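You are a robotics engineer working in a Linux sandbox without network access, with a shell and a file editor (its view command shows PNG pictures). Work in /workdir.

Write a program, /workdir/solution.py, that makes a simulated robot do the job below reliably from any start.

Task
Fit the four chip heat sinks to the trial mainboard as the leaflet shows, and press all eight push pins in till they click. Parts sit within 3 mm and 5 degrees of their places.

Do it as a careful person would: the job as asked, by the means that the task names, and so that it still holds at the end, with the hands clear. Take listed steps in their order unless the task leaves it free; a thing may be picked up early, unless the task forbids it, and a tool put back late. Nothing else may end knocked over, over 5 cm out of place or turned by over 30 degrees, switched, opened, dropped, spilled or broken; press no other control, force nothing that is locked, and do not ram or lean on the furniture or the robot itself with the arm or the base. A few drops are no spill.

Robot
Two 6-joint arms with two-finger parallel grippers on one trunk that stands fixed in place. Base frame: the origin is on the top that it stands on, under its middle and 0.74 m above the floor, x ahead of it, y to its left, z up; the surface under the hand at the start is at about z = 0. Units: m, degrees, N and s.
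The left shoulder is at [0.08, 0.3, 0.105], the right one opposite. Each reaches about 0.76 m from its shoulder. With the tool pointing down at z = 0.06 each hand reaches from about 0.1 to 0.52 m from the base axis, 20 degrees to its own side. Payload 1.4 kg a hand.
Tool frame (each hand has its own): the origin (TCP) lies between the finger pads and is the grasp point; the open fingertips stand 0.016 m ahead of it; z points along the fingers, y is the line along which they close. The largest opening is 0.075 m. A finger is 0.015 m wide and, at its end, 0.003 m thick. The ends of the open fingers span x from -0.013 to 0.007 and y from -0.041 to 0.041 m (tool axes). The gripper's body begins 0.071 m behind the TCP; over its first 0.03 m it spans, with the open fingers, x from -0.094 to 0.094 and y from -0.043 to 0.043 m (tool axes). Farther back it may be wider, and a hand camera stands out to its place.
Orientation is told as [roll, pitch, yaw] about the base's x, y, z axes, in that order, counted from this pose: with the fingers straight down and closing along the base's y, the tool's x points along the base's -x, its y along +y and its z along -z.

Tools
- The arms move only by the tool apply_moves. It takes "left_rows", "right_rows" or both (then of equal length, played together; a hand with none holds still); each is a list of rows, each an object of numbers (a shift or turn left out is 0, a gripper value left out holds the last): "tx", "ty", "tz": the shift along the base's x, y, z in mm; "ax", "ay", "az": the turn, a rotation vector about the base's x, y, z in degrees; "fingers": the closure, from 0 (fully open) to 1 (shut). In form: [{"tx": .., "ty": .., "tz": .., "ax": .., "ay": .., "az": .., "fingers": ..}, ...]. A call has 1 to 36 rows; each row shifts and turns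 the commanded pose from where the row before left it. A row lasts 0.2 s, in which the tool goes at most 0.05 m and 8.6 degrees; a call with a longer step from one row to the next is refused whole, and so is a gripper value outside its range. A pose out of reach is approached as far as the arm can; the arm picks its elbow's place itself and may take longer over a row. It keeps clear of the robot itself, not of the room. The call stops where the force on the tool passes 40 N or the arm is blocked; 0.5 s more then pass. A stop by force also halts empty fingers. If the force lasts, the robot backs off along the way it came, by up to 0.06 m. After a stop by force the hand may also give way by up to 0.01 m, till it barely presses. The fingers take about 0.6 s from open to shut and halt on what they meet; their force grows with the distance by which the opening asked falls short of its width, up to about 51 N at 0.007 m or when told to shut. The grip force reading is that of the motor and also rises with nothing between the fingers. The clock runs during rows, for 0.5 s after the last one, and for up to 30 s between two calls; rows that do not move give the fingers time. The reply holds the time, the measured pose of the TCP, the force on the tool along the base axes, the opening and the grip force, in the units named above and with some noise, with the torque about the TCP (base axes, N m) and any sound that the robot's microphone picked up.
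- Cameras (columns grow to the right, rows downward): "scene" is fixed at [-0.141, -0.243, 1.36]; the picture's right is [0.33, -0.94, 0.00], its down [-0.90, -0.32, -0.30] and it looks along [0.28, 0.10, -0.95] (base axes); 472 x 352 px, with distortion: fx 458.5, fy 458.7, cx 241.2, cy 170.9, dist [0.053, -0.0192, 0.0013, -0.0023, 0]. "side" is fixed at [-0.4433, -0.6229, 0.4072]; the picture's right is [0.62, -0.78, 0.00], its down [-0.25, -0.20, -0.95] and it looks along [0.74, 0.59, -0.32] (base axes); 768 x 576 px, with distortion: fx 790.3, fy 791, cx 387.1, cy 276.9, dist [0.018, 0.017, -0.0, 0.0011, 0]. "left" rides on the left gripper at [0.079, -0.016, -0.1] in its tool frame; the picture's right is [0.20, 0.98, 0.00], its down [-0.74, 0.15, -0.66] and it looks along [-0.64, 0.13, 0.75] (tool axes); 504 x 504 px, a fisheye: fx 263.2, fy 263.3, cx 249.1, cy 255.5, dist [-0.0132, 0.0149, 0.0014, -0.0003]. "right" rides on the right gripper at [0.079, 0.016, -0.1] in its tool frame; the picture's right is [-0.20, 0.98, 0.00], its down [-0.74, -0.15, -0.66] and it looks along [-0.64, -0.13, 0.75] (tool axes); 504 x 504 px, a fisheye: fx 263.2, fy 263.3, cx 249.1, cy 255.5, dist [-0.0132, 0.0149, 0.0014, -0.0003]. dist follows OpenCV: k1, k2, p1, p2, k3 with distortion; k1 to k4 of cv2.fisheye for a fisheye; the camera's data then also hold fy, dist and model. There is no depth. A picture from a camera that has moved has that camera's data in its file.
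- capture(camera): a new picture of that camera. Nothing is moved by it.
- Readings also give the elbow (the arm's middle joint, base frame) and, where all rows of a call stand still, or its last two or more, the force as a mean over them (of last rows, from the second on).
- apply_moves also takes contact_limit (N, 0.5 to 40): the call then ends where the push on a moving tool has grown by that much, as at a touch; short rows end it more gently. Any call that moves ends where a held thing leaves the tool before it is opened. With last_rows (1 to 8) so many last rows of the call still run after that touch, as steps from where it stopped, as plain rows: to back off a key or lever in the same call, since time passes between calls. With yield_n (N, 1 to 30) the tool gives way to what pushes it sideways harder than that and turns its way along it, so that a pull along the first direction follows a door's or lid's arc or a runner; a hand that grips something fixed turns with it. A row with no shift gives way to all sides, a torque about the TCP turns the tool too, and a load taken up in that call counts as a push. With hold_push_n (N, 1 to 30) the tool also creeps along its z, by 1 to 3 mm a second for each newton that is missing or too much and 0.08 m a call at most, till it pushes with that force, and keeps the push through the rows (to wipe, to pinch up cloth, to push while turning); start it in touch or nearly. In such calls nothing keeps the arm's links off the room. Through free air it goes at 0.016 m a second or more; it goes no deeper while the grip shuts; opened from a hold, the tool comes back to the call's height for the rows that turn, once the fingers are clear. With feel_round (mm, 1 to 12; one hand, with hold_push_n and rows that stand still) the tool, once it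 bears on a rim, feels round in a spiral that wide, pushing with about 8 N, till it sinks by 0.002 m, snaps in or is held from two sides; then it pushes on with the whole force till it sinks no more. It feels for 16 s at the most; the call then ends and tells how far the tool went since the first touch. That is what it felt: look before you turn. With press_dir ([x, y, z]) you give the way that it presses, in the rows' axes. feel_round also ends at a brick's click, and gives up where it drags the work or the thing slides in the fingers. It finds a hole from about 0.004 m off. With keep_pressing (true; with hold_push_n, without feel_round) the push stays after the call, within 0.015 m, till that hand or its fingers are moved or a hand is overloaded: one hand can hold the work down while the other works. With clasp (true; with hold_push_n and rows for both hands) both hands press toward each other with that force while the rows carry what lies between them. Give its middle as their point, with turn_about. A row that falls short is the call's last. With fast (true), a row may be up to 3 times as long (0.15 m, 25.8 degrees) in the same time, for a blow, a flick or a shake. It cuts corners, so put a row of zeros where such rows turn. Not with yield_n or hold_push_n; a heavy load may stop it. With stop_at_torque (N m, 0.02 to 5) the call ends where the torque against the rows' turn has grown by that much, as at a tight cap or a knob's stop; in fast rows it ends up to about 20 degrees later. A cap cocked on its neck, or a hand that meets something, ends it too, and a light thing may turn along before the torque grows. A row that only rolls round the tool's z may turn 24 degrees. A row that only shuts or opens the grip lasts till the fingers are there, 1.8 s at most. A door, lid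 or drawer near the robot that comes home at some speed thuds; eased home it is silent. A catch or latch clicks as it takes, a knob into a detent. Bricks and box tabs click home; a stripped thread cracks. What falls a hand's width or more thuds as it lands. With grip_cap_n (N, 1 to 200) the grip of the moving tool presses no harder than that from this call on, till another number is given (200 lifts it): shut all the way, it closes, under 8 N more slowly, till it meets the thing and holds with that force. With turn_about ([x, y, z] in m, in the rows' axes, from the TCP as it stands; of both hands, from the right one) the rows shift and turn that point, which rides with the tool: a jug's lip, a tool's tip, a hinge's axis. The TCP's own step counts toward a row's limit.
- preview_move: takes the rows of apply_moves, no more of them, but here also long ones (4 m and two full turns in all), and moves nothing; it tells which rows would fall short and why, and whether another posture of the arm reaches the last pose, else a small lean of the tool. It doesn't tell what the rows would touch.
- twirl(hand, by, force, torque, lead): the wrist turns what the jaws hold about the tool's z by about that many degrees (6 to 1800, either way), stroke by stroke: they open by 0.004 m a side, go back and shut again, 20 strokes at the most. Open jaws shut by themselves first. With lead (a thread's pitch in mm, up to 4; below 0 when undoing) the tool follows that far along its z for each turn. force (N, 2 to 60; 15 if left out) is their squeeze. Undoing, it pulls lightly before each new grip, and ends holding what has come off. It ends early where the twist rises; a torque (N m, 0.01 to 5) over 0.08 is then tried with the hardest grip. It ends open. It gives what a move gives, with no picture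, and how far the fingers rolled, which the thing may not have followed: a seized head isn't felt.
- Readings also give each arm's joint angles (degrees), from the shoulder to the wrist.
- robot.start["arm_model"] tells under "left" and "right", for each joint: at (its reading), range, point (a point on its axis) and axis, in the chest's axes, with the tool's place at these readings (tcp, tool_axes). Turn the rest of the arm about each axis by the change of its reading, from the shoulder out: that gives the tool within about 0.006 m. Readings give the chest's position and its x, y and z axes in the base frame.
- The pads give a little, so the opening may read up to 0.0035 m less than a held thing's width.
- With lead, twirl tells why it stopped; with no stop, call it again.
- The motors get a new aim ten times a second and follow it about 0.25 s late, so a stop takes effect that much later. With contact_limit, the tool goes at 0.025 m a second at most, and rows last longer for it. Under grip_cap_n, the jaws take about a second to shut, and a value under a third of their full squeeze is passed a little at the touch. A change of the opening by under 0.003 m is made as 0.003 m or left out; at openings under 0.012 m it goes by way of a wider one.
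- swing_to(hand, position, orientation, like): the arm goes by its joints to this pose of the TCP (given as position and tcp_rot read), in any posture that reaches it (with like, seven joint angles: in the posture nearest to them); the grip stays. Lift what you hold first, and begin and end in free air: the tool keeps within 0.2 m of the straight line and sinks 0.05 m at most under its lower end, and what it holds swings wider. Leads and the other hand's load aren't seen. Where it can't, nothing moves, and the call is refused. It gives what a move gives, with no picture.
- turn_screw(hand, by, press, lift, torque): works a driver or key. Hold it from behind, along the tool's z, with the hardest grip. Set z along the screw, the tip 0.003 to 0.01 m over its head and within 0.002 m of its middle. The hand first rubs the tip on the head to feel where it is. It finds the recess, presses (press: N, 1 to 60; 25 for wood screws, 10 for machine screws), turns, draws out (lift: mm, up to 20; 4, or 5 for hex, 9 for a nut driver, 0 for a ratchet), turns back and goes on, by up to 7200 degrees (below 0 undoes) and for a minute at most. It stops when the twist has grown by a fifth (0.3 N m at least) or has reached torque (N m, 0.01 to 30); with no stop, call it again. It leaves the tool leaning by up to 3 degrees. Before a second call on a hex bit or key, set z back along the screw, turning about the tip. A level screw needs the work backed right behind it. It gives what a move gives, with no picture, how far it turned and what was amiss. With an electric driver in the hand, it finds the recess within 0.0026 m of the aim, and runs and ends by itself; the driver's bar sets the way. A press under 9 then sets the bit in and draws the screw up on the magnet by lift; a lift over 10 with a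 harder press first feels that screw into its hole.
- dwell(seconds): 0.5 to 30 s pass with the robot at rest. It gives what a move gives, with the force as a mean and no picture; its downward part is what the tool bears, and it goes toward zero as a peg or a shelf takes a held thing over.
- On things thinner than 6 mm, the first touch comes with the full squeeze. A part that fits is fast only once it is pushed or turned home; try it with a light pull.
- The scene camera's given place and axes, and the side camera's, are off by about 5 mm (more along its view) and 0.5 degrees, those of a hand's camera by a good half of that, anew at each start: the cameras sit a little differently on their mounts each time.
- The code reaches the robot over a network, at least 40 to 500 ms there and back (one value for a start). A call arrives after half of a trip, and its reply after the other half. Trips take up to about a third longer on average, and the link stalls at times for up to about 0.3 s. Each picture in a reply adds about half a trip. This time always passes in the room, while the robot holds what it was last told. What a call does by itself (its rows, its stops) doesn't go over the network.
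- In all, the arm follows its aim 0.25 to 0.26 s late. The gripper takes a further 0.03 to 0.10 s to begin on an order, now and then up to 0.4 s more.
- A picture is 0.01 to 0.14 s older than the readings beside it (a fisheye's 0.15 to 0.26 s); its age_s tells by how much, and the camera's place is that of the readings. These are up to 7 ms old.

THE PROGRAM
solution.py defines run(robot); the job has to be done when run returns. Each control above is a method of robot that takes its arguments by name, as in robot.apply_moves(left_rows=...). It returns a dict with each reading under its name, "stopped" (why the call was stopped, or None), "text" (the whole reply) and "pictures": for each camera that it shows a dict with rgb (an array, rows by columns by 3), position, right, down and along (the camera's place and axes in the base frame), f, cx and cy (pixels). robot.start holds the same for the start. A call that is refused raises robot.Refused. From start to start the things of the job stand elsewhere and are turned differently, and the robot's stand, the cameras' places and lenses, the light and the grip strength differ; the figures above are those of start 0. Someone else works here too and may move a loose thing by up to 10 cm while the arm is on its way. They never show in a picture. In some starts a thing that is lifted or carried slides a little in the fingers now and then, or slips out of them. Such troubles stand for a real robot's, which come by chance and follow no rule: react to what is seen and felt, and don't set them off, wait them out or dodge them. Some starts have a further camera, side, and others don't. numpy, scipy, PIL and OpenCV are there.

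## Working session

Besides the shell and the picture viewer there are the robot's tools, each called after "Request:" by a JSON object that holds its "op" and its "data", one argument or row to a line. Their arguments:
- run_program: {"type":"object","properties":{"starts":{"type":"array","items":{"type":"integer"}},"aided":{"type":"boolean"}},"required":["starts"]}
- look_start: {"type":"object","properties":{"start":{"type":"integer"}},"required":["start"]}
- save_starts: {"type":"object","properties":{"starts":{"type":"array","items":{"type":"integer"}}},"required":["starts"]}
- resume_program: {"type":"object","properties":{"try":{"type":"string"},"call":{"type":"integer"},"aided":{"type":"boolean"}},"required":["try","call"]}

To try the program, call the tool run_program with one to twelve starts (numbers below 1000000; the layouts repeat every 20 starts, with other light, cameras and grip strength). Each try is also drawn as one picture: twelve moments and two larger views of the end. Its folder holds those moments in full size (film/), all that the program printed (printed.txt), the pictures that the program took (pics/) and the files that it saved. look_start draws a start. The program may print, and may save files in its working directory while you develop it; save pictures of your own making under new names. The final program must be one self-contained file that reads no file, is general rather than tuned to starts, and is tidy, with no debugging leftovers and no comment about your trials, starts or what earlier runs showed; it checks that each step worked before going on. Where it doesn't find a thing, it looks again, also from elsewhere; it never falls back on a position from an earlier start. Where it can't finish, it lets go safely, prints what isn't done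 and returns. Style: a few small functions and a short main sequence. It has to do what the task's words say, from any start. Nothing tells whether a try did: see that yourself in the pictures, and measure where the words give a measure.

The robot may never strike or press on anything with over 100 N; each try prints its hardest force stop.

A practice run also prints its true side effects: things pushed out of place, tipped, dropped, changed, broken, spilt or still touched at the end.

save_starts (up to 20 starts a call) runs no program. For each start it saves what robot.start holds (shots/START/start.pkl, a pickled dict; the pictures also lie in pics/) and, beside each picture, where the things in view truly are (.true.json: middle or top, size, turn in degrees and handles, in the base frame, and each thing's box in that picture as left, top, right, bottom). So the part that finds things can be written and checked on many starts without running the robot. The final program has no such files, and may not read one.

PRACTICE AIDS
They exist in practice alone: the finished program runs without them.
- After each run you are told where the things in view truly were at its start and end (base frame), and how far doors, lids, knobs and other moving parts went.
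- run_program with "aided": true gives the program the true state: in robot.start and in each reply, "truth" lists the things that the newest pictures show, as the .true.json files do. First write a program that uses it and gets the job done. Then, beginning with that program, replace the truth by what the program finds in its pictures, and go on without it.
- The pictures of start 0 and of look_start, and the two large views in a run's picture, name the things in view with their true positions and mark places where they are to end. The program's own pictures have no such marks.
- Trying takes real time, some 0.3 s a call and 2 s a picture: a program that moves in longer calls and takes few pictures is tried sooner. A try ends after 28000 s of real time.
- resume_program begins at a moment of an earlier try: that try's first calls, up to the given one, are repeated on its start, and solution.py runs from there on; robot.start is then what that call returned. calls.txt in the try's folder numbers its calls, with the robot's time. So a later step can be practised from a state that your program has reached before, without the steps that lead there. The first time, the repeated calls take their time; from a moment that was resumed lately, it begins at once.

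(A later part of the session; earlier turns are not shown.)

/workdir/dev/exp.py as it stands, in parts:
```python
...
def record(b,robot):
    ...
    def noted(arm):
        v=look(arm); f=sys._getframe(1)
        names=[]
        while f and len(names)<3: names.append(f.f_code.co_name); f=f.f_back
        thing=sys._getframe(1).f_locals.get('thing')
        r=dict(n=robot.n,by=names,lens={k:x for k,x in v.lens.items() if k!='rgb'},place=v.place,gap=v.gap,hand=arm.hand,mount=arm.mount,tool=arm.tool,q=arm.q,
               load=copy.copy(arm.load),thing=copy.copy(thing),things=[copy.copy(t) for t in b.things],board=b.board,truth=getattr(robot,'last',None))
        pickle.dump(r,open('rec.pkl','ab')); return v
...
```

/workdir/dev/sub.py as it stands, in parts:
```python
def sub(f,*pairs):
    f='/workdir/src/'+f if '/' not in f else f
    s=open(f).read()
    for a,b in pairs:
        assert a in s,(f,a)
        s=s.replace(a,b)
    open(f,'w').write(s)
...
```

```bash
cd /workdir && cat src/e_bench.py src/f_calibrate.py
```

```text
# ---------------------------------------------------------------- the bench

CELL, CORNER, CELLS = MM, np.array([-0.1, -0.8]), (880, 1600)
GROUND = np.c_[CORNER + CELL * grid(*map(np.arange, CELLS)), np.zeros(np.prod(CELLS))].reshape(CELLS + (3,))
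WIDTHS = np.array([1, 2, 4, 10]) * MM
SHELF = np.array([0.5, 0.41])  # x and z of its lower front edge, at their least
RANDOM = np.random.default_rng(0)
PARKED = np.array([-75, 0, 88, 75, 90, 0]) * DEG


def cell(points):
    return np.clip(np.rint((points[..., :2] - CORNER) / CELL).astype(int), 0, np.array(CELLS) - 1)


def at(chart, points):
    return chart[tuple(np.moveaxis(cell(points), -1, 0))]


def disc(radius):
    return cv2.getStructuringElement(cv2.MORPH_ELLIPSE, (2 * round(radius / CELL) + 1,) * 2)


def depth_in(mask):
    return cv2.distanceTransform(mask.astype(np.uint8), cv2.DIST_L2, 5) * CELL


def grown(mask, radius):
    return depth_in(~mask) <= radius


def opened(mask, radius):
    return grown(depth_in(mask) > radius, radius)


def blurred(chart, cells):
    return cv2.GaussianBlur(chart.astype(np.float32), (0, 0), cells)


def paint(bodies):
    """The chart of the heights of convex bodies."""
    chart = np.zeros(CELLS, np.float32)
    for body in sorted(bodies, key=lambda body: body[:, 2].max()):
        cv2.fillConvexPoly(chart, cv2.convexHull(cell(body)[:, ::-1].astype(np.int32)), float(body[:, 2].max()))
    return chart


def from_above(view, height):
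    """The colour of every cell at some height, and its distance from the camera (9 where it is hidden)."""
    coarse = np.s_[2::5, 2::5]
    points = GROUND[coarse] + np.broadcast_to(height, CELLS)[coarse][..., None] * Z
    uv, distance = (cv2.resize(chart.astype(np.float32), CELLS[::-1])
                    for chart in (view.project(points), norm(points - view.place[:3, 3])))
    return view.sample(uv) + 1, np.where(view.sample(uv, view.open), distance, 9)


def is_mat(rgb):
    r, g, b = np.moveaxis(rgb, -1, 0)
    return (b > 1.17 * r) & (g > 1.08 * r) & (b > 1.05 * g) & (b < 1.6 * g) & (b > 55)


def is_green(rgb):
    r, g, b = np.moveaxis(rgb, -1, 0)
    return (g > 1.25 * r) & (g > 1.12 * b)


def is_brown(rgb):
    r, g, b = np.moveaxis(rgb, -1, 0)
    return (r > 1.1 * g) & (g > 1.15 * b)


class Bench:
    """The robot's arms and what it knows of the table."""

    def __init__(self, robot):
        self.robot = robot
        self.arms = [Arm(robot, hand) for hand in ("left", "right")]
        self.board, self.things, self.sightings, self.last_place = None, [], [], None
        self.bare, self.cartons = np.zeros(CELLS, bool), np.zeros(CELLS, bool)
        self.relief = np.clip(2.7 * (GROUND[..., 0] - 0.45), 0.095, 0.3)

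    def overview(self):
        view = View(self.robot.capture(camera="scene")["pictures"]["scene"])
        self.note_ground(view, 8 * MM)
        return view

    def note_ground(self, view, doubt=2 * MM):
        rgb, distance = from_above(view, 0)
        self.bare |= depth_in(is_mat(rgb) & (distance < 2 * view.place[2, 3])) > doubt
        rgb, distance = from_above(view, 0.09)
        self.cartons |= opened(is_brown(rgb) & (distance < 2), 0.05)

    def draw_relief(self):
        """Heights of what stands about: low things, cartons, and the leaflet that leans back from its foot."""
        board = paint(carry(self.board, board_parts()))
        self.bare |= grown(paint(self.bodies()) > 0, 0.007)
        labels = ndimage.label(self.bare | grown(board > 0, 0.012))[0]
        taken = opened(labels != np.bincount(labels[self.bare]).argmax(), 0.004)
        large = ndimage.binary_dilation(opened(taken, 0.05), iterations=32, mask=taken)
        depth = np.arange(CELLS[0])[:, None]
        behind = depth - np.maximum.accumulate(depth * ~(large & (GROUND[..., 0] > self.board[0, 3])))
        self.relief = np.clip(2.8 * CELL * behind, 0.03, 0.3) * taken + board
        self.relief[large & (grown(self.cartons, 0.035) | (GROUND[..., 0] < self.board[0, 3] + 0.04))] = 0.095

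    def missing(self):
        kinds = [thing.kind for thing in self.things]
        return [kind for kind in TINTS if kinds.count(kind) < (8 if kind == "pin" else 1)]

    def loose(self, kind):
        return [thing for thing in self.things if thing.kind == kind and not thing.fitted]

    def bodies(self, but=None):
        return [part for thing in self.things if thing is not but for part in carry(thing.place, thing.parts)]

    def heights(self, arm, but=None, widths=WIDTHS, other_q=PARKED):
        """Charts of how high the arm has to stay, one for each width of room at its sides."""
        chart = np.maximum(paint(self.bodies(but)), self.relief, dtype=np.float32)
        tool, _, pivots = self.other(arm).chain(other_q)
        links = cell(np.vstack([pivots, carry(tool, [-0.094 * X, 0.09 * X])]))[:, ::-1].astype(np.int32)
        cv2.polylines(chart, [links], False, 0.5, round(0.13 / CELL))
        for centre, height in ((np.zeros(2), 1.0), (arm.pivots[0], 0.16)):
            cv2.circle(chart, cell(centre)[::-1].tolist(), round(0.05 / CELL), height, -1)
        return {width: cv2.dilate(chart, disc(width)) for width in widths}

    def other(self, arm):
        return self.arms[arm is self.arms[0]]

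    def travel(self, arm, goal):
        """Goes through free air to the joint angles, bending the way till it has room enough."""
        charts = {width: np.maximum(chart, 0.026) for width, chart in self.heights(arm, None, WIDTHS[-1:], self.other(arm).q).items()}
        body = arm.laden()
        ends = np.array([arm.q, goal])
        end_rooms, end_places = headroom(arm, ends, body, charts)[0], arm.chain(ends)[0][:, :3, 3]
        for attempt in range(300):
            if attempt % 60 == 0:
                ways = np.linspace(arm.q, goal, 5) + bends(8) * np.linspace(0, attempt / 60, 8)[:, None, None]
            routes = np.concatenate([np.linspace(ways[:, k], ways[:, k + 1], 12, axis=1) for k in range(4)], 1)
            gone = norm(arm.chain(routes)[0][..., None, :3, 3] - end_places)
            lack = np.minimum(0.025, (end_rooms + 0.15 * gone).min(-1)) - headroom(arm, routes, body, charts)[0]
            best = (np.maximum(0, lack).mean(1) + MM * norm(np.diff(ways, axis=1)).sum(1)).argmin()
            stops = ways[best]
            if lack[best].max() < (4 + 3 * (attempt // 60)) * MM:
                break
            ways = np.vstack([stops[None], stops + bends(8)])
        else:
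            raise Trouble(f"the {arm.hand} arm finds no free way")
        route = np.vstack([np.linspace(a, b, int(norm(b - a) / (7 * DEG)) + 2)[1:] for a, b in zip(stops, stops[1:])])
        if not arm.follow(np.vstack([route[:-1], 0.3 * route[-2] + 0.7 * goal, goal])):
            raise Trouble(f"the {arm.hand} arm was stopped on its way")
        arm.find_aim(goal)

    def park(self, arm, turned=1.0):
        goal = PARKED * [turned, 1, 1, 1, 1, 1]
        if np.abs(arm.q - goal).max() > 3 * DEG:
            self.travel(arm, goal)

    def postures(self, arm):
        """Many free postures with the hand low over the table."""
        low, high = np.radians([[-120, -25, 25, 10, 55, -110], [120, 65, 125, 84, 125, 110]])
        q = RANDOM.uniform(low, high, (20000, 6))
        tool = arm.chain(q)[0]
        q = q[(tool[:, 2, 3] > 0.06) & (tool[:, 2, 3] < 0.2) & (tool[:, 2, 2] < -0.7) & (tool[:, 0, 3] > 0.05)]
        return q[headroom(arm, q, arm.laden(), self.heights(arm, None, WIDTHS[-1:]))[0] > 0.025]

    def free_room(self):
        """A chart of how far the table is bare round each cell."""
        return depth_in(self.bare & (np.maximum(self.relief, paint(self.bodies())) == 0))

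    def viewpoints(self, arm, points):
        """Free postures, and for each the camera's distance from those of the points that it sees well."""
        q = self.postures(arm)
        cameras = arm.chain(q)[0] @ arm.mount
        rays = carry(inv(cameras), points)
        seen = (unit(rays) @ [0, -0.42, 0.91] > 0.82) & (unit(rays)[..., 1] < -0.12)
        steep = unit(cameras[:, None, :3, 3] - points)[..., 2] > 0.6
        return q, np.where(seen & steep, norm(rays), 9.0)


def headroom(arm, q, body, charts):
    """For each of the charts, how far the points of the body, carried by the tool, stay above everything."""
    tool, _, pivots = arm.chain(np.nan_to_num(q))
    points = np.concatenate([carry(tool, body), pivots[..., 4:5, :] + grid(*[[-0.03, 0.03]] * 3)], -2)
    cells, spare = tuple(np.moveaxis(cell(points), -1, 0)), np.r_[np.maximum(0, 0.3 * (TIP - body[:, 2])), np.ones(8)]
    rooms = [(points[..., 2] - chart[cells] - np.minimum(spare, width)).min(-1) for width, chart in charts.items()]
    hand, upper_arm = points[..., :-8, :][..., body[:, 2] < -0.055, :] - pivots[..., 1:2, :], pivots[..., 2:3, :] - pivots[..., 1:2, :]
    along = np.clip((hand * upper_arm).sum(-1) / norm(upper_arm) ** 2, 0, 1)
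    limits = np.min([norm(hand - along[..., None] * upper_arm).min(-1) - 0.055,
                     (SHELF - pivots[..., 3:5, ::2]).max(-1).min(-1) - 0.05, arm.margin(q) - DEG], 0)
    return np.where(limits > 0, rooms, np.minimum(rooms, 0) + limits - 0.03)


def bends(count):
    """Random changes to the three inner stops of a way."""
    where = RANDOM.uniform(-0.5, 1, (count, 5, 1)).clip(0) * np.array([0, 1, 1, 1, 0])[:, None]
    return where * RANDOM.uniform(0.2, 1, (count, 1, 1)) * np.radians(RANDOM.normal([0, -8, 0, 0, 0, 0], [12, 20, 25, 20, 12, 15], (count, 1, 6)))


def in_turn(start, postures):
    """The postures, each followed by the nearest one left."""
    postures = list(postures)
    while postures:
        start = postures.pop(np.argmin([np.abs(q - start).max() for q in postures]))
        yield start


# ---------------------------------------------------------------- calibration

ERROR_SPREAD = np.r_[np.radians([0.5, 0.7, 1, 3, 3, 3, 1e-3, 0.02, 0.05, 0.07, 0.15, 1e-3]),
                     [2.5 * MM] * 3, [0.3 * DEG] * 3, [6 * MM, 6 * MM, 4 * MM], [0.4 * DEG, 0.8 * DEG, 1e-4]]


def find_board(view):
    """The board's rough pose: a green oblong of its size, with the yellow connector on its near side."""
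    rgb, distance = from_above(view, BOARD_TOP)
    labels, count = ndimage.label(~opened(~is_green(rgb) | (distance > 2), 6 * MM))
    for label in range(1, count + 1):
        cells = np.argwhere(labels == label)
        middle, size, angle = cv2.minAreaRect(cells.astype(np.float32))
        if np.abs(np.sort(size) * CELL - BOARD_SIZE).max() < 0.025:
            yaw = (angle + 90 * (size[0] > size[1])) * DEG
            places = [flat(*(CORNER + CELL * np.array(middle)), yaw + flip) for flip in (0, np.pi)]
            connector = grid(np.arange(-85, -69), np.arange(25, 75), [0]) * MM
            return max(places, key=lambda m: (at(rgb, carry(m, connector)) @ [1, 0, -1]).mean())
    return None


def sighting(view, seen, covariance, noise):
    return view, seen, inv(np.linalg.cholesky(4 * covariance + np.diag(np.repeat(noise, 3) ** 2)))


def adjust(bench, mounts):
    """Finds the arms' errors and the board's pose that best explain all sightings of board and fingers."""
    def misses(x):
        bench.board, rows = flat(*x[48:]), [(x[48:50] - bench.rough_board[:2, 3]) / (5 * MM)]
        for arm, errors in zip(bench.arms, x[:48].reshape(2, -1)):
            arm.errors = errors
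            rows.append(errors / ERROR_SPREAD)
            pairs = [(inv(arm.mount), s) for s in mounts if s[0].arm is arm]
            pairs += [(inv(camera_of(s[0])) @ bench.board, s) for s in bench.sightings if s[0].arm is arm]
            rows += [weight @ between(np.eye(4), expected @ inv(seen)) for expected, (_, seen, weight) in pairs]
        return np.concatenate(rows)

    x = np.r_[bench.arms[0].errors, bench.arms[1].errors, bench.board[:2, 3], between(np.eye(4), bench.board)[5]]
    for _ in range(3):
        r, j = linearise(misses, x)
        weighted = j.T / (1 + (r / 3) ** 2)
        x = x - np.linalg.solve(weighted @ j + np.eye(len(x)), weighted @ r)
    return misses(x)


def camera_of(view):
    arm = view.arm
    return arm.chain(view.motors - view.slack + arm.bend(view.motors))[0] @ arm.mount


def board_views(bench, arm, count):
    """Looks at the board from postures that differ as much as they can."""
    corners = carry(bench.board, grid([-0.06, 0, 0.06], [-0.09, 0, 0.09], [CHIP_TOP]))
    q, distance = bench.viewpoints(arm, corners)
    q = q[np.argsort(-(distance ** -1.0).sum(1))[:10 * count]]
    chosen = [q[0]]
    while len(chosen) < count:
        chosen.append(q[norm((q[:, None] - chosen) * [2, 2, 2, 1, 1, 0.7]).min(1).argmax()])
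    views = []
    for k, posture in enumerate(in_turn(arm.q, chosen)):
        arm.grip((0.075, 0.015)[k % 2])
        bench.travel(arm, posture)
        views.append(arm.look())
    bench.park(arm)
    return views


def calibrate(bench):
    """Learns from views of the fingers and the board where the hands and the board truly are."""
    mounts, views, bench.sightings = [], [], []
    for arm in bench.arms:
        own = board_views(bench, arm, 10)
        for view in own:
            view.place = arm.mount
        seen, share, covariance = fit_camera(own, finger_edges, np.eye(4), (2.5 * MM, 0.3 * DEG), (14, 8, 4, 2, 2))
        LOG("fingers", share)
        mounts.append(sighting(own[0], seen, covariance, (0.15 * MM, 0.05 * DEG)))
        adjust(bench, mounts)
        for view in own:
            hide_fingers(view)
        for view in own + own:
            if not any(view is s[0] for s in bench.sightings):
                view.place = camera_of(view)
                seen, share, covariance = fit_camera([view], board_edges, bench.board, (10 * MM, 3 * DEG), (30, 20, 10, 5, 3, 2))
                if share > 0.5:
                    bench.sightings.append(sighting(view, seen, covariance, (0.3 * MM, 0.07 * DEG)))
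                    r = adjust(bench, mounts)
        if sum(s[0].arm is arm for s in bench.sightings) < 5:
            raise Trouble(f"the {arm.hand} camera does not see the board well")
        LOG("rms", r.std(), len(bench.sightings))
        views += own
    for view in views:
        view.place = camera_of(view)
    return views


def survey(bench, arm, wanted):
    """Looks at as much of the wanted ground as the arm can see from near by."""
    q, distance = bench.viewpoints(arm, wanted)
    worth, chosen = np.clip(0.25 / distance, 0.6, 1) ** 2 * (distance < 0.36), []
    best = np.zeros(len(wanted))
    while True:
        gain = np.maximum(worth - best, 0).sum(1)
        if gain.max() < (3 if chosen else 0.1):
            break
        chosen.append(q[gain.argmax()])
        best = np.maximum(best, worth[gain.argmax()])
    views = []
    arm.grip(0.015)
    for posture in in_turn(arm.q, chosen):
        bench.travel(arm, posture)
        views.append(hide_fingers(arm.look()))
    bench.park(arm)
    return views
```

```bash
cd /workdir && cat src/g_find.py src/h_handle.py
```

```text
# ---------------------------------------------------------------- finding the parts

def likeness(kind, rgb, shown):
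    """How much each cell looks like the middle of a sink of that kind, or like a pin's head."""
    r, g, b = np.moveaxis(rgb, -1, 0)
    if kind == "pin":
        white = np.log(np.minimum(r, b) + 20)
        return (blurred(white, 1.25) - blurred(white, 3.5)) * (depth_in(shown) > 4 * CELL)
    light = np.median(b[shown])
    mask = shown & {"black": np.maximum(r, b) < 0.4 * light, "gold": r > 1.6 * b, "blue": b > 1.65 * g,
                    "silver": (np.ptp([r, g, b], axis=0) < 0.2 * b) & (b > 0.3 * light)}[kind]
    return blurred(mask, 6) - blurred(mask, 18)


def spots(bench, views, kinds):
    """For each kind, the places on the table or board that are worth a closer look, the best first."""
    floor = blurred(np.minimum(paint(carry(bench.board, board_parts())), BOARD_TOP), 3)
    sums, weights, half = dict.fromkeys(kinds, 0), 1e-9, np.s_[::2, ::2]
    for view in views:
        rgb, distance = (chart[half] for chart in from_above(view, floor + 6 * MM))
        weight = np.maximum(0, 0.42 - distance) ** 3
        sums = {kind: sums[kind] + weight * likeness(kind, rgb, distance < 1) for kind in kinds}
        weights = weights + weight
    ground, found = GROUND[half] + floor[half][..., None] * Z, {}
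    for kind in kinds:
        chart = (sums[kind] / weights * (bench.relief[half] < 0.094)).astype(np.float32)
        peaks = (chart > 0.06) & (chart == cv2.dilate(chart, np.ones((7, 7))))
        found[kind] = ground[peaks][np.argsort(-chart[peaks])]
    return found


def nearest(views, point, count=4):
    views = [view for view in views if view.shows(view.project(point + grid(*[[-0.012, 0.012]] * 2, [0]))).all()]
    return sorted(views, key=lambda view: norm(view.place[:3, 3] - point))[:count]


def contrast(thing, views, places):
    """How well the part's marks stand out in the views, for each of the places."""
    scores = []
    for group in thing.marks():
        steps = []
        for view in views:
            on, off = (view.project(carry(places, points)) for points in group)
            a, b = view.sample(on), view.sample(off)
            steps.append(np.tanh(3 * (a - b) @ TINTS[thing.kind] / ((a + b).mean(-1) / 2 + 20)) * (view.shows(on) & view.shows(off)))
        scores.append(np.maximum(np.mean(steps, (0, 2)), 0))
    return np.sqrt(scores[0] * scores[1])


def refine(thing, views, spread, reaches=(4, 3, 2, 2)):
    """Fits the part to the views, starting from its place; gives the share of its edges that were found."""
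    start = thing.place
    x, share, _ = fit(views, thing.edges, lambda x: nudged(start, x), spread, reaches)
    thing.place = nudged(start, x)
    return share


def search(thing, views, places, play):
    """Puts the part at the best of the places, after trying more of them round the better ones."""
    for size in (0.5, 0.2):
        best = places[np.argsort(-contrast(thing, views, places))[:20]]
        places = np.vstack([best, nudged(best.repeat(30, 0), RANDOM.normal(0, size * play, (30 * len(best), 6)))])
    scores = contrast(thing, views, places)
    thing.place = places[scores.argmax()]
    return scores.max()


def examine(kind, views, spot):
    """The best fit of a part of that kind near the spot; its merit tells how sure that is."""
    thing, views = Pin() if kind == "pin" else Sink(kind), nearest(views, spot)
    thing.merit = 0
    if views and search(thing, views, thing.guesses(spot), thing.play) > 0.8 * thing.sure:
        refine(thing, views, thing.play)
        place, merits = thing.place, []
        for view in views[:3]:
            merits.append(refine(thing, [view], thing.play / 4, (3, 2)) * contrast(thing, [view], thing.place[None])[0])
            thing.place = place
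        thing.merit = np.mean(sorted(merits)[-2:])
    return thing


def find_things(bench, views):
    """Adds what the views show of the parts that are still missing."""
    for kind, places in spots(bench, views, bench.missing()).items():
        found = [examine(kind, views, spot) for spot in places[:90 if kind == "pin" else 12]]
        for thing in sorted((thing for thing in found if thing.merit > thing.sure), key=lambda thing: -thing.merit):
            borne = thing.place[2, 3] < at(bench.relief, carry(thing.place, all_over(thing.parts))).max() + 9 * MM
            apart = all(norm((thing.place - other.place)[:2, 3]) > 7 * MM for other in bench.things)
            if borne and apart and kind in bench.missing():
                bench.things.append(thing)
                LOG("found", kind, thing.merit, thing.place[:3, 3] / MM, thing.place[:3, 2])
    bench.draw_relief()


def look_for_parts(bench, near=None, views=()):
    """Searches the whole table, or the ground near a point, for the parts that are missing."""
    ground = grid(np.arange(0.04, 0.6, 0.03), np.arange(-0.66, 0.67, 0.03), [0])
    ground = ground[(at(bench.relief, ground) < 0.09) & (near is None or norm((ground - near)[:, :2]) < 0.14)]
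    views = list(views)
    for arm in bench.arms:
        wanted = ground[(ground[:, 1] * arm.side > -0.02) & (norm((ground - arm.pivots[0])[:, :2]) > 0.09)]
        views += survey(bench, arm, wanted) if len(wanted) else []
    for view in views:
        bench.note_ground(view)
    bench.draw_relief()
    if views:
        find_things(bench, views)


def look_round(bench):
    """Finds the board, learns the arms' errors from it, and finds the parts."""
    for turned in (0.3, 1):
        for arm in bench.arms:
            bench.park(arm, turned)
        view = bench.overview()
    bench.board = bench.rough_board = find_board(view)
    if bench.board is None:
        raise Trouble("the board is not in sight")
    bench.draw_relief()
    views = calibrate(bench)
    for view in views:
        bench.note_ground(view)
    bench.draw_relief()
    look_for_parts(bench, None, views)


def find_again(bench):
    """Looks for what has been moved or dropped: first where it was last known, then everywhere."""
    for near in ([] if bench.last_place is None else [bench.last_place]) + [None]:
        if bench.missing():
            LOG("search", bench.missing(), near)
            look_for_parts(bench, near)


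# ---------------------------------------------------------------- planning grasps

NO, POOR, FAIR, GOOD = -99.0, -3.0, 2.0, 2.7  # marks for the room and reach that a move has
Way = namedtuple("Way", "mark thing arm grasp above")


def approach(arm, poses, body, charts, lift):
    """Postures at least that far above the tool poses, and marks for the room on the way straight down."""
    q, marks = arm.solve(poses), np.full(len(poses), NO)
    can = arm.margin(q) > DEG
    if can.any():
        room, margin = headroom(arm, q[can], body, charts), arm.margin(q[can])
        stretch = 3 * np.maximum(0, 50 * DEG - q[can, 2])
        lifts = np.maximum(np.clip(0.016 - room[-1], 0.03, 0.12), np.broadcast_to(lift, len(poses))[can])
        q[can] = arm.solve(shift(np.outer(lifts, Z)) @ poses[can], q[can])
        free = (room[0] > -5 * MM) & (headroom(arm, q[can], body, charts)[-1] > 0.01)
        marks[can] = np.where(free, [1, 1, 0.7, 0.4] @ np.clip(1.5 + room / MM, 0, 1) + np.minimum(0, room[0] / MM + 1.5)
                              + 6 * np.minimum(margin, arm.margin(q[can])).clip(0, 0.1) - stretch, NO)
    return q, marks


def lift_for(thing, places, charts):
    """How far the part has to rise from each place to be clear of all round it."""
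    points = carry(places, all_over(thing.parts))
    return (at(charts[WIDTHS[-1]], points) - points[..., 2]).max(-1) + 0.014


def best_of(ways):
    return max(ways, key=lambda way: way.mark)


class Planner:
    """Weighs ways to take one part."""

    def __init__(self, bench, thing):
        self.thing, self.charts = thing, {arm: bench.heights(arm, thing) for arm in bench.arms}

    def holds(self, arm, place):
        """For each of the part's grasps at that place, the posture above it and a mark."""
        grasps, gaps, marks = self.thing.grasps()
        above, charts = np.zeros((len(grasps), 6)), self.charts[arm]
        for gap in np.unique(gaps) if norm(place[:3, 3] - arm.pivots[0]) < 0.7 else []:
            same = gaps == gap
            above[same], room = approach(arm, place @ grasps[same], arm.body(gap), charts, lift_for(self.thing, place, charts))
            marks[same] += room - NO
        return above, marks + NO

    def best(self, onward=None, place=None):
        """The best way to take the part; onward marks, for each arm and grasp, how the job can go on from it."""
        ways = []
        for arm in self.charts:
            above, first = self.holds(arm, self.thing.rest(self.thing.place if place is None else place))
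            second = onward[arm] if onward else first
            marks = 0.9 * np.minimum(first, second) + 0.1 * np.maximum(first, second)
            ways.append(Way(marks.max(), self.thing, arm, marks.argmax(), above[marks.argmax()]))
        return best_of(ways)


def places_for(bench, arm, thing, places, gap):
    """For each of the places of a held part, the posture above it and a mark."""
    charts = bench.heights(arm)
    return approach(arm, places @ inv(thing.held), arm.body(gap), charts, lift_for(thing, places, charts))


def free_spots(bench, thing):
    """Places on the bare table with room for the part, those that both arms reach easily first."""
    room = bench.free_room()
    spots = grid(np.arange(0.1, 0.45, 0.035), np.arange(-0.42, 0.43, 0.035), [0])
    spots = spots[at(room, spots) > norm(np.vstack(thing.parts)[:, :2]).max() + 0.025 * (1 + (thing.kind == "pin")) - 0.012]
    far = np.max([norm(spots - arm.pivots[0]) for arm in bench.arms], 0)
    return spots[np.argsort(np.maximum(far, 0.38) - 0.3 * at(room, spots).clip(0, 0.08))]


# ---------------------------------------------------------------- handling

RELEASE = 9 * MM
NUDGES = np.c_[[0, 1.3, -1.3, 0, 0, 2.4, -2.4], [0, 0, 0, 1.2, -1.2, 0, 0], [0] * 7] * MM  # round a hole that was missed


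def spot_again(thing, view):
    """Fits a part near where it is thought to be, and tells whether it is there."""
    expected, play, fits = thing.place, thing.play * [1, 1, 0.2, 0.3, 0.3, 1], []
    search(thing, [view], nudged(expected, RANDOM.normal(0, play * [1, 1, 1, 1, 1, 0.5], (1500, 6))), play)
    for thing.place in (thing.place, expected):
        share = refine(thing, [view], thing.play * [1, 1, 0.3, 0.2, 0.2, 1], (5, 3, 2, 2))
        fits.append((share, contrast(thing, [view], thing.place[None])[0], thing.place))
    share, score, thing.place = max(fits, key=lambda found: found[0] * (0.3 + found[1]))
    LOG("  spot", share, score, between(expected, thing.place) / np.repeat([MM, DEG], 3))
    return share > 0.45 and share * score > 0.4 * thing.sure


def board_in(bench, view):
    """The correction of the board's pose for the arm in the posture in which it took the view."""
    load = view.arm.load
    for part in bench.bodies() + (list(carry(view.arm.tool @ load.held, load.parts)) if load else []):
        view.hide(part)
    seen, share, _ = fit_camera([view], board_edges, bench.board, (3 * MM, 0.5 * DEG), (10, 5, 3, 2))
    LOG("  board", share, between(bench.board, view.place @ seen) / np.repeat([MM, DEG], 3))
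    return view.place @ seen @ inv(bench.board) if share > 0.3 else np.eye(4)


def come_down(arm, goal, clear):
    """Lines the tool up that far above the pose, and then lowers it gently."""
    over = shift(clear * Z) @ goal
    arm.glide(over)
    ok = arm.settle(over)
    arm.glide(shift(-1.3 * MM * Z) @ goal, 3 * MM, contact_limit=25)
    LOG("  down", ok)
    LOG("  down", arm.off(goal) / MM, arm.reply[arm.hand + "_force"])


def aim_at(bench, arm, place, clear):
    """Holds the part that far over a place on the board and looks; gives the tool's pose for that place."""
    goal = place @ inv(arm.load.held)
    arm.glide(shift(clear * Z) @ goal)
    return board_in(bench, hide_fingers(arm.look())) @ goal


def measure(arm, edges, guesses, spread, doubt):
    """Finds how the part sits in the fingers, from several guesses; doubt holds against far changes."""
    view, tool, before, fits = hide_fingers(arm.look()), arm.tool, arm.load.held, []
    for guess in guesses:
        x, share, _ = fit([view], edges, lambda x: tool @ nudged(guess, x), spread, (7, 5, 3, 2, 2))
        change = norm(between(before, nudged(guess, x)) / spread)
        fits.append((share - doubt * min(change, 4), share, nudged(guess, x)))
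    _, share, held = max(fits, key=lambda found: found[0])
    LOG("  in hand", share, between(before, held) / np.repeat([MM, DEG], 3))
    if share < 0.45:
        raise Trouble(f"the {arm.load.kind} part is not seen well in the fingers")
    arm.load.held = held


def go_up(arm, above):
    """Lifts the tool straight up to the height of that posture."""
    arm.glide(shift((arm.chain(above)[0] - arm.tool)[2, 3] * Z) @ arm.tool)


def check_hold(bench, arm):
    if not arm.holds():
        raise Trouble(f"the {arm.hand} hand does not hold the {arm.load.kind} part")
    bench.last_place = arm.tool[:3, 3]


def carry_to(bench, arm, posture):
    bench.travel(arm, posture)
    check_hold(bench, arm)


def pick(bench, way):
    thing, arm = way.thing, way.arm
    grasp, gap, _ = (column[way.grasp] for column in thing.grasps())
    LOG("pick", thing.kind, arm.hand, way.grasp, way.mark, thing.place[:3, 3] / MM)
    bench.park(bench.other(arm))
    arm.grip(gap)
    bench.travel(arm, way.above)
    bench.things.remove(thing)
    bench.last_place = thing.place[:3, 3]
    if not spot_again(thing, hide_fingers(arm.look())):
        raise Trouble(f"the {thing.kind} part is no longer where it was")
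    place = thing.rest(thing.place)
    come_down(arm, place @ grasp, 8 * MM)
    if arm.off(place @ grasp)[2] > 3.5 * MM:
        raise Trouble(f"the fingers do not get down round the {thing.kind} part")
    arm.grip(0)
    arm.load, thing.held = thing, inv(arm.tool) @ place
    thing.held[1, 3] = 0
    go_up(arm, way.above)
    LOG("  held", arm.gap, thing.held[:3, 3] / MM)
    check_hold(bench, arm)


def let_go(bench, arm, above, opening=RELEASE):
    arm.follow([arm.q], rest=1)
    thing, arm.load = arm.load, None
    thing.place = arm.tool @ thing.held
    bench.things.append(thing)
    arm.grip(arm.gap + opening)
    go_up(arm, above)


def set_down(bench, arm, onward=None):
    """Lays the held part on the table, at a free place from which it can be taken well."""
    thing = arm.load
    planner, spots = Planner(bench, thing), free_spots(bench, thing)[:60]
    places = (shift(spots)[:, None] @ spin(np.outer(np.arange(0, 360, 30) * DEG, Z))).reshape(-1, 4, 4) @ thing.lying()
    above, marks = places_for(bench, arm, thing, places, arm.gap + RELEASE)
    order = np.argsort(np.arange(len(places)) // 12 * 0.1 + RANDOM.random(len(places)) - marks.clip(max=GOOD))[:20]
    best, hope = (NO / 2, -1), min(GOOD, max(m.max() for m in onward.values())) if onward else GOOD
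    for k in order[marks[order] > NO / 2]:
        best = max(best, (min(marks[k], max(planner.best(onward, places[k]).mark, -10 - 10 * abs(places[k, 1, 3]))), k))
        if best[0] >= hope:
            break
    k = best[1]
    if k < 0:
        raise Trouble(f"there is no place to lay the {thing.kind} part down")
    LOG("set down", best[0], places[k, :3, 3] / MM)
    carry_to(bench, arm, above[k])
    come_down(arm, places[k] @ inv(thing.held), 6 * MM)
    let_go(bench, arm, above[k])


def fetch(bench, things, onward):
    """Takes up one of the parts in a grasp that suits the next step, laying it elsewhere first if need be."""
    hope = min(FAIR, max(marks.max() for marks in onward.values()))
    for relays in range(3):
        planners = [Planner(bench, thing) for thing in things]
        way = best_of(planner.best(onward) for planner in planners)
        if way.mark > hope - 0.4 or relays == 2:
            break
        relay = best_of(planner.best() for planner in planners)
        if relay.mark < max(POOR, way.mark + 0.4):
            break
        pick(bench, relay)
        set_down(bench, relay.arm, onward)
    if way.mark < POOR:
        raise Trouble(f"the {way.thing.kind} part cannot be taken where it lies")
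    pick(bench, way)
    return way.arm


# ---------------------------------------------------------------- sinks

def measure_sink(arm):
    guesses = nudged(arm.load.held, grid([-3 * MM, 0, 3 * MM], [0], [-3 * MM, 0, 3 * MM], [0], [-7 * DEG, 0, 7 * DEG], [0]))
    measure(arm, arm.load.edges, guesses, np.r_[1.5 * MM, 0.3 * MM, 1.2 * MM, 0.5 * DEG, 1.2 * DEG, 0.5 * DEG], 0.025)


def check_seat(bench, arm, sink, seat):
    """Looks whether the sink lies flat between its guides."""
    view = hide_fingers(arm.look())
    shown, sink.place = view.open.copy(), seat
    correction = board_in(bench, view)
    view.open, sink.place = shown, correction @ seat
    share = refine(sink, [view], np.repeat([2 * MM, 3 * DEG], 3), (5, 4, 3, 2, 2))
    sink.place = inv(correction) @ sink.place
    miss = between(seat, sink.place)
    LOG("  seated", share, miss / np.repeat([MM, DEG], 3))
    if share > 0.45 and norm(miss[:3]) < 2.2 * MM and norm(miss[3:]) < 4 * DEG:
        sink.place, sink.fitted = seat, True


def seat_sink(bench, arm, seats):
    """Lowers the held sink between its guides."""
    sink = arm.load
    above, marks = places_for(bench, arm, sink, seats, arm.gap + RELEASE)
    seat, above = seats[marks.argmax()], above[marks.argmax()]
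    LOG("seat", marks)
    if marks.max() < POOR:
        raise Trouble(f"the {arm.hand} arm cannot reach the {sink.kind} sink's seat")
    carry_to(bench, arm, above)
    for nudge in NUDGES[[0, 0, 1, 2, 3, 4]]:
        measure_sink(arm)
        point = sink.held[:3, 3]
        goal = shift(nudge) @ aim_at(bench, arm, seat, 11 * MM)
        ok = arm.settle(shift(8 * MM * Z) @ goal, point)
        LOG("  lined", ok, arm.off(goal, point) / MM)
        arm.settle(goal, point, tries=1)
        arm.press(goal, point, 6)
        height = arm.off(goal, point)[2]
        LOG("  lowered", arm.off(goal, point) / MM, arm.reply[arm.hand + "_force"])
        if height < 1.5 * MM:
            let_go(bench, arm, above)
            return check_seat(bench, arm, sink, seat)
        go_up(arm, above)
        check_hold(bench, arm)
    raise Trouble(f"the {sink.kind} sink does not go down between its guides")


def fit_sink(bench, kind):
    """Brings a sink onto its chip, unless it is there already."""
    for _ in range(4):
        for sink in bench.loose(kind):
            seats, planner = bench.board @ sink.seat @ spin(np.outer([0, np.pi], Z)), Planner(bench, sink)
            onward = {arm: np.max([planner.holds(arm, seat)[1] for seat in seats], 0) for arm in bench.arms}
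            seat_sink(bench, fetch(bench, [sink], onward), seats)
    if kind in bench.missing() or bench.loose(kind):
        raise Trouble(f"the {kind} sink is not on its chip")
```

```bash
cd /workdir && cat src/i_pins.py src/j_main.py; cat build.sh dev/sub.py dev/cl.py; cat solution.py; ls runs | tail -8; df -h . | tail -1
```

```text
# ---------------------------------------------------------------- pins

STATION = np.radians([68, -16, 132, 20, 95, -93])  # where a hand shows its pin to the other one
SLANT = 30 * DEG  # between pin and fingers, for the hand to have room beside a sink
SUNK = 11.5 * MM  # how far a fitted pin's point lies under the top of the ear
BARB = 5 * MM  # how far above its place a pin stands until it clicks
DRIFT = np.array([-0.5, 0, -2.5]) * MM  # how far the head creeps in the fingers as the pin swings


def slant(pin):
    """The angle between the held pin and the fingers, toward the camera's side."""
    return np.arctan2(pin.held[0, 2], pin.held[2, 2])


def peg(arm, angle, back=0.0):
    """Where the corner of the other hand's finger stands across the pin's way, at that angle round the pin's head."""
    point = arm.load.held[:3, 3] + 0.02 * np.array([np.sin(angle), 0, np.cos(angle)]) + arm.side * (back - 7 * MM) * Y
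    return arm.tool @ frame(point, [-X, -arm.side * Z, -arm.side * Y])


def swing_pin(bench, arm, goal=SLANT):
    """Holds the pin lightly by its head while the other hand pushes it round; both hands give way as it does."""
    helper, pin = bench.other(arm), arm.load
    start, corner, yielded = slant(pin), shift([FINGER_FACE, arm.side * 0.03, TIP]), np.zeros(3)
    pin.held = shift(pin.held[:3, 3] + DRIFT * (start - goal)) @ spin(goal * Y)
    carry_to(bench, arm, STATION)
    helper.grip(0.06)
    bench.travel(helper, helper.solve(peg(arm, start + 35 * DEG, 0.08) @ inv(corner)))
    helper.glide(peg(arm, start + 35 * DEG) @ inv(corner))
    arm.grip(0, 2)
    for angle in np.r_[np.linspace(start, goal, 6), [goal] * 4]:
        helper.follow([helper.solve(shift(yielded) @ peg(arm, angle) @ inv(corner), helper.q)], contact_limit=30)
        arm.read(helper.reply)
        x, _, z = (inv(arm.tool @ pin.held) @ helper.tool @ corner)[:3, 3]
        if x < 1.5 * MM:
            break
        yielded += 0.5 * (peg(arm, angle) - helper.tool @ corner)[:3, 3]
    LOG("  swing", start / DEG, x / MM, z / MM, yielded / MM)
    helper.glide(peg(arm, goal + 35 * DEG) @ inv(corner))
    arm.grip(0)
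    helper.glide(peg(arm, goal + 35 * DEG, 0.08) @ inv(corner))
    bench.park(helper)


def over_bare_table(bench, arm):
    """Postures in which the camera sees the held part against the bare table, the best first."""
    q = bench.postures(arm)
    tools = arm.chain(q)[0]
    eyes = (tools @ arm.mount)[:, None, :3, 3]
    rays = carry(tools @ arm.load.held, all_over(arm.load.parts)) - eyes
    room = at(bench.free_room(), eyes - rays * eyes[..., 2:] / np.minimum(rays[..., 2:], -MM)).min(1)
    return q[np.argsort(0.003 * norm(q - arm.q) - room.clip(0, 0.025))]


def measure_pin(bench, arm):
    pin = arm.load
    carry_to(bench, arm, over_bare_table(bench, arm)[0])
    guesses = shift(pin.held[:3, 3]) @ spin(np.outer(np.radians([-15, 0, 15, 30, 50, 80]), Y))
    measure(arm, pin.held_edges, guesses, np.r_[1.5 * MM, 0.2 * MM, 1.5 * MM, 0.5 * DEG, 15 * DEG, 0.5 * DEG], 0.02)
    LOG("  pin", 0, slant(pin) / DEG, pin.held[:3, 3] / MM)


def open_holes(bench):
    """The poses of the pins that are still to be fitted, those beside the tallest sinks first."""
    sinks = sorted((thing for thing in bench.things if thing.fitted and thing.kind != "pin"), key=lambda sink: -sink.body[2])
    holes = [sink.place @ shift(hole + (EAR[2] + POINT - SUNK) * Z) @ DOWN for sink in sinks for hole in sink.holes]
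    return [hole for hole in holes if all(norm((hole - thing.place)[:3, 3]) > 5 * MM for thing in bench.things if thing.fitted)]


def way_in(bench, arm, pin, hole):
    """The mark, the pin's pose and the posture above it, for the best heading of the hand at a hole."""
    places = hole @ spin(np.outer(np.arange(0, 360, 7.5) * DEG, Z))
    above, marks = places_for(bench, arm, pin, places, 10.5 * MM)
    k = (marks + 0.1 * (np.roll(marks, 1) + np.roll(marks, -1)).clip(0)).argmax()
    return marks[k], places[k], above[k]


def ways_onward(bench, hole):
    """For each arm and grasp of a lying pin, a mark for swinging it and bringing it to the hole."""
    pin = Pin()
    pin.held, held = shift([-MM, 0, 8.5 * MM]) @ spin(SLANT * Y), inv(pin.grasps()[0])
    swings = (np.abs(np.arctan2(held[:, 0, 2], held[:, 2, 2]) - 78 * DEG) < 25 * DEG) & (held[:, 2, 3] < 12 * MM)
    return {arm: np.where(swings, way_in(bench, arm, pin, hole)[0], NO) for arm in bench.arms}


def press_pin(arm, goal, point):
    """Feels for the hole, and presses the harder the deeper the pin is in; tells whether it found the hole."""
    clicks = arm.clicks
    ok = arm.settle(shift((SUNK + 2.5 * MM) * Z) @ goal, point)
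    LOG("  lined", ok, arm.off(goal, point) / MM)
    arm.settle(shift((SUNK - 3 * MM) * Z) @ goal, point, tries=1)
    for force, highest in zip([2, 7, 11, 15, 19, 23], np.array([10, 7.5, 7, 7, 7, 7]) * MM):
        arm.press(shift(BARB * Z) @ goal, point, force)
        off = arm.off(goal, point)
        LOG("  press", off / MM, arm.reply[arm.hand + "_force"], arm.clicks - clicks, between(goal, arm.tool)[3:] / DEG)
        if arm.clicks > clicks or norm(off[:2]) > 4 * MM:
            break
        if off[2] > highest:
            return False
    return True


def insert_pin(bench, arm, holes):
    """Presses the held pin into the first of the holes that the hand has room for; tells whether it clicked."""
    pin = arm.load
    mark, place, above = max((way_in(bench, arm, pin, hole) for hole in holes), key=lambda way: min(way[0], 1.4))
    LOG("insert", mark, (inv(bench.board) @ place)[:2, 3] / MM, above / DEG)
    if mark < -0.5:
        raise Trouble("the hand has no room at a hole with the pin held like this")
    carry_to(bench, arm, above)
    point, clicks = carry(pin.held, [POINT * Z])[0], arm.clicks
    goal = aim_at(bench, arm, place, SUNK + 5 * MM)
    for nudge in NUDGES:
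        found = press_pin(arm, shift(place[:3, :3] @ nudge) @ goal, point)
        if arm.clicks > clicks:
            let_go(bench, arm, above, 4.5 * MM)
            pin.place, pin.fitted = place, True
            return True
        arm.glide(shift((SUNK + 3 * MM - arm.off(goal, point)[2]) * Z) @ arm.tool)
        check_hold(bench, arm)
        if found:
            break
    go_up(arm, above)
    return False


def fit_pin(bench):
    """Takes a lying pin, turns it along the fingers and presses it into a hole."""
    holes = open_holes(bench)
    if not bench.loose("pin"):
        raise Trouble("no more pins are in sight")
    arm = fetch(bench, bench.loose("pin"), ways_onward(bench, holes[0]))
    for _ in range(4):
        if slant(arm.load) > SLANT + 12 * DEG:
            swing_pin(bench, arm)
        measure_pin(bench, arm)
        if slant(arm.load) < SLANT + 12 * DEG and insert_pin(bench, arm, holes):
            return
    raise Trouble("the pin does not go in")


# ---------------------------------------------------------------- the job

def clear_board(bench):
    """Lays the pins that lie on the board or its carrier onto the table."""
    while any(map(bench.loose, SINKS)):
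        ways = [Planner(bench, pin).best() for pin in bench.loose("pin")
                if (np.abs(carry(inv(bench.board) @ pin.place, all_over(pin.parts))[:, :2]) < CARRIER_SIZE / 2).all(1).any()]
        if not ways or best_of(ways).mark < POOR:
            return
        way = best_of(ways)
        pick(bench, way)
        set_down(bench, way.arm, ways_onward(bench, bench.board @ shift(0.04 * Z) @ DOWN))


def do_job(bench):
    """Does whatever of the job is still open."""
    if bench.things:
        find_again(bench)
    else:
        look_round(bench)
        find_again(bench)
    clear_board(bench)
    for kind in SINKS:
        fit_sink(bench, kind)
    while open_holes(bench):
        fit_pin(bench)


def stand_back(bench):
    """Lifts the hands, lays down what they hold and parks them."""
    for arm in bench.arms:
        arm.glide(shift(max(0, 0.085 - arm.tool[2, 3]) * Z) @ arm.tool)
    for arm in sorted(bench.arms, key=Arm.holds):
        if arm.holds():
            arm.grip(0)
            set_down(bench, arm)
            bench.things.pop()
        arm.load = None
        bench.park(arm)


def run(robot):
    bench = Bench(robot)
    for attempt in range(25):
        try:
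            if attempt:
                stand_back(bench)
            do_job(bench)
            break
        except Trouble as trouble:
            print("Trying again:", trouble)
            LOG("TROUBLE", trouble)
    stand_back(bench)
    fitted = [thing.kind for thing in bench.things if thing.fitted]
    left = [f"the {kind} sink" for kind in SINKS if kind not in fitted]
    left += [f"{8 - fitted.count('pin')} of the pins"] * (fitted.count("pin") < 8)
    print("Not fitted: " + ", ".join(left) if left else "All four sinks are seated and all eight pins have clicked.")
#!/bin/bash
cd /workdir && cat src/[a-y]_*.py > dev/lib.py
def sub(f,*pairs):
    f='/workdir/src/'+f if '/' not in f else f
    s=open(f).read()
    for a,b in pairs:
        assert a in s,(f,a)
        s=s.replace(a,b)
    open(f,'w').write(s)
def span(f,a,b,new):
    f='/workdir/src/'+f if '/' not in f else f
    s=open(f).read(); i=s.index(a); j=s.index(b,i+1) if b else len(s)
    open(f,'w').write(s[:i]+new+s[j:])
"""compact log: python dev/cl.py run [from call] [to call]"""
import sys,re
a=int(sys.argv[2]) if len(sys.argv)>2 else 0; z=int(sys.argv[3]) if len(sys.argv)>3 else 1e9
on=a==0; out=''
num=lambda l:[float(x) for x in re.findall(r'-?\d+\.?\d*(?:e-?\d+)?',l)]
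last=''
for l in open(f'/workdir/runs/{sys.argv[1]}/log.txt'):
    w=l.split()
    if not w: continue
    n=num(l); k=w[0]
    if k=='==':
        c=int(w[w.index('call')+1]); on=a<=c<z
        if on and (w[1]!='fit_sink'): out+=f'\n[{w[1]} {c}]'
        continue
    if not on or k in('board','fingers') or (k=='down' and w[1] in('True','False')): 
        if on and k=='board' and n[0]<0.45: out+=f' board!{n[0]:.2f}'
        continue
    if k=='found': out+=f' F{w[1]}:{n[0]:.2f}' 
    elif k=='pick': out+=f'\n pick {w[1]} {w[2][0]} #{n[0]:.0f} m{n[1]:.1f} @{n[2]:.0f},{n[3]:.0f},{n[4]:.0f}'
    elif k=='spot': out+=f' s{n[0]:.2f}/{n[1]:.2f}'+(f' moved{n[2]:.0f},{n[3]:.0f}' if max(map(abs,n[2:4]))>3 else '')
    elif k=='down': out+=f' d{n[0]:.1f},{n[1]:.1f},{n[2]:.1f}' if max(map(abs,n[:3]))>1.5 else ''
    elif k=='held': out+=f' h{n[0]*1000:.0f}:{n[1]:.1f},{n[3]:.1f}'
    elif k=='set': out+=f' SET m{n[0]:.1f} @{n[1]:.0f},{n[2]:.0f}'
    elif k=='seat': out+=f' seat m{max(n):.1f}'
    elif k=='in': out+=f' ih{n[0]:.2f}'+(f'({n[1]:.1f},{n[3]:.1f},{n[5]:.0f}°)' if 'sw' not in out[-7:] else '')
    elif k=='lined': out+=' |' if w[1]=='True' or max(map(abs,n[:2]))<0.8 else f' |({n[0]:.1f},{n[1]:.1f})'
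    elif k=='lowered': out+=f'L{n[2]:.1f}'
    elif k=='seated': out+=f' ok{n[0]:.2f}({n[1]:.1f},{n[2]:.1f},{n[3]:.1f},{max(map(abs,n[4:])):.0f}°)'
    elif k=='swing': out+=f' sw{n[0]:.0f}'
    elif k=='pin': out+=f' P{n[1]:.0f}°({n[2]:.1f},{n[4]:.1f})'
    elif k=='insert': out+=f'\n  ins m{n[0]:.1f} @{n[1]:.0f},{n[2]:.0f} e{n[5]:.0f}'
    elif k=='press': out+=f'{" " if last=="press" else ""}{n[2]:.1f}'+(f'/{n[5]:.0f}N' if n[5]>11 else '')+(f'~{(n[3]**2+n[4]**2)**.5:.0f}' if (n[3]**2+n[4]**2)**.5>4 else '')+('*' if n[6] else '')
    elif k=='touch': out+=f' t{n[0]:.1f}'
    else: out+='\n'+' '.join(w)[:130]
    last=k
print(out)
import sys; sys.path.insert(0,'/workdir/dev')
import whole
def run(robot): whole.go(robot,'036_start0',378)
035_start0
035_start7
036_start0
036_start7
037_start0
038_start0
039_start0
040_start0
/dev/vda        252G  3.8G   78G   5% /
```

```bash
cd /workdir && python - <<'E'
import sys; sys.path.insert(0,'dev')
from sub import *
sub('dev/exp.py',("truth=getattr(robot,'last',None)","truth=robot.__dict__.get('last')"))
E
./build.sh
```

```text
(no output)
```

Request:
{"op": "resume_program", "data": {
  "try": "036_start0",
  "call": 378,
  "aided": true
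}}

```text
start 0: the program ran to its end; ended at 1372 s after 297 calls; force stops 0; side effects: none; picture: runs/041_start0/film.png
truly, at the start (base frame, m): chip heat sink middle [0.396, 0.153, 0.013], turned 8.0 degrees; chip heat sink middle [0.203, 0.183, 0.009], turned -162.0 degrees; chip heat sink middle [0.372, 0.257, 0.012], turned -73.0 degrees; chip heat sink middle [0.184, 0.016, 0.008], turned 129.0 degrees; push pin middle [0.3, -0.411, 0.004], turned 80.0 degrees; push pin middle [0.268, -0.121, 0.011], turned -170.0 degrees; push pin middle [0.173, -0.417, 0.004], turned 114.0 degrees; push pin middle [0.219, -0.079, 0.004], turned -164.0 degrees; push pin middle [0.452, -0.029, 0.011], turned -84.0 degrees; push pin middle [0.479, -0.202, 0.004], turned -40.0 degrees; push pin middle [0.272, -0.221, 0.004], turned -63.0 degrees; push pin middle [0.157, -0.091, 0.004], turned -47.0 degrees; carton middle [0.48, 0.475, 0.045], turned 0.0 degrees; carton middle [0.48, -0.555, 0.045], turned 0.0 degrees; trial mainboard leaflet middle [0.607, 0.068, 0.133], turned -95.0 degrees; carton middle [0.48, 0.705, 0.045], turned 0.0 degrees
truly, at the end (base frame, m): chip heat sink middle [0.4, 0.008, 0.026], turned -90.0 degrees; chip heat sink middle [0.402, -0.11, 0.022], turned -90.0 degrees; chip heat sink middle [0.318, 0.014, 0.025], turned -90.0 degrees; chip heat sink middle [0.32, -0.104, 0.021], turned 90.0 degrees; push pin middle [0.32, -0.062, 0.021], turned 22.0 degrees; push pin middle [0.398, -0.143, 0.021], turned -133.0 degrees; push pin middle [0.32, -0.017, 0.021], turned -172.0 degrees; push pin middle [0.391, 0.046, 0.021], turned -173.0 degrees; push pin middle [0.406, -0.077, 0.021], turned 15.0 degrees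; push pin middle [0.32, -0.146, 0.021], turned 47.0 degrees; push pin middle [0.409, -0.03, 0.021], turned -156.0 degrees; push pin middle [0.316, 0.045, 0.021], turned -164.0 degrees; carton middle [0.48, -0.555, 0.045], turned 0.0 degrees; carton middle [0.48, 0.475, 0.045], turned 0.0 degrees; carton middle [0.48, 0.705, 0.045], turned 0.0 degrees; fin pack middle [0.285, 0.925, 0.01], turned -90.0 degrees
0 troubles; All four sinks are seated and all eight pins have clicked.
```

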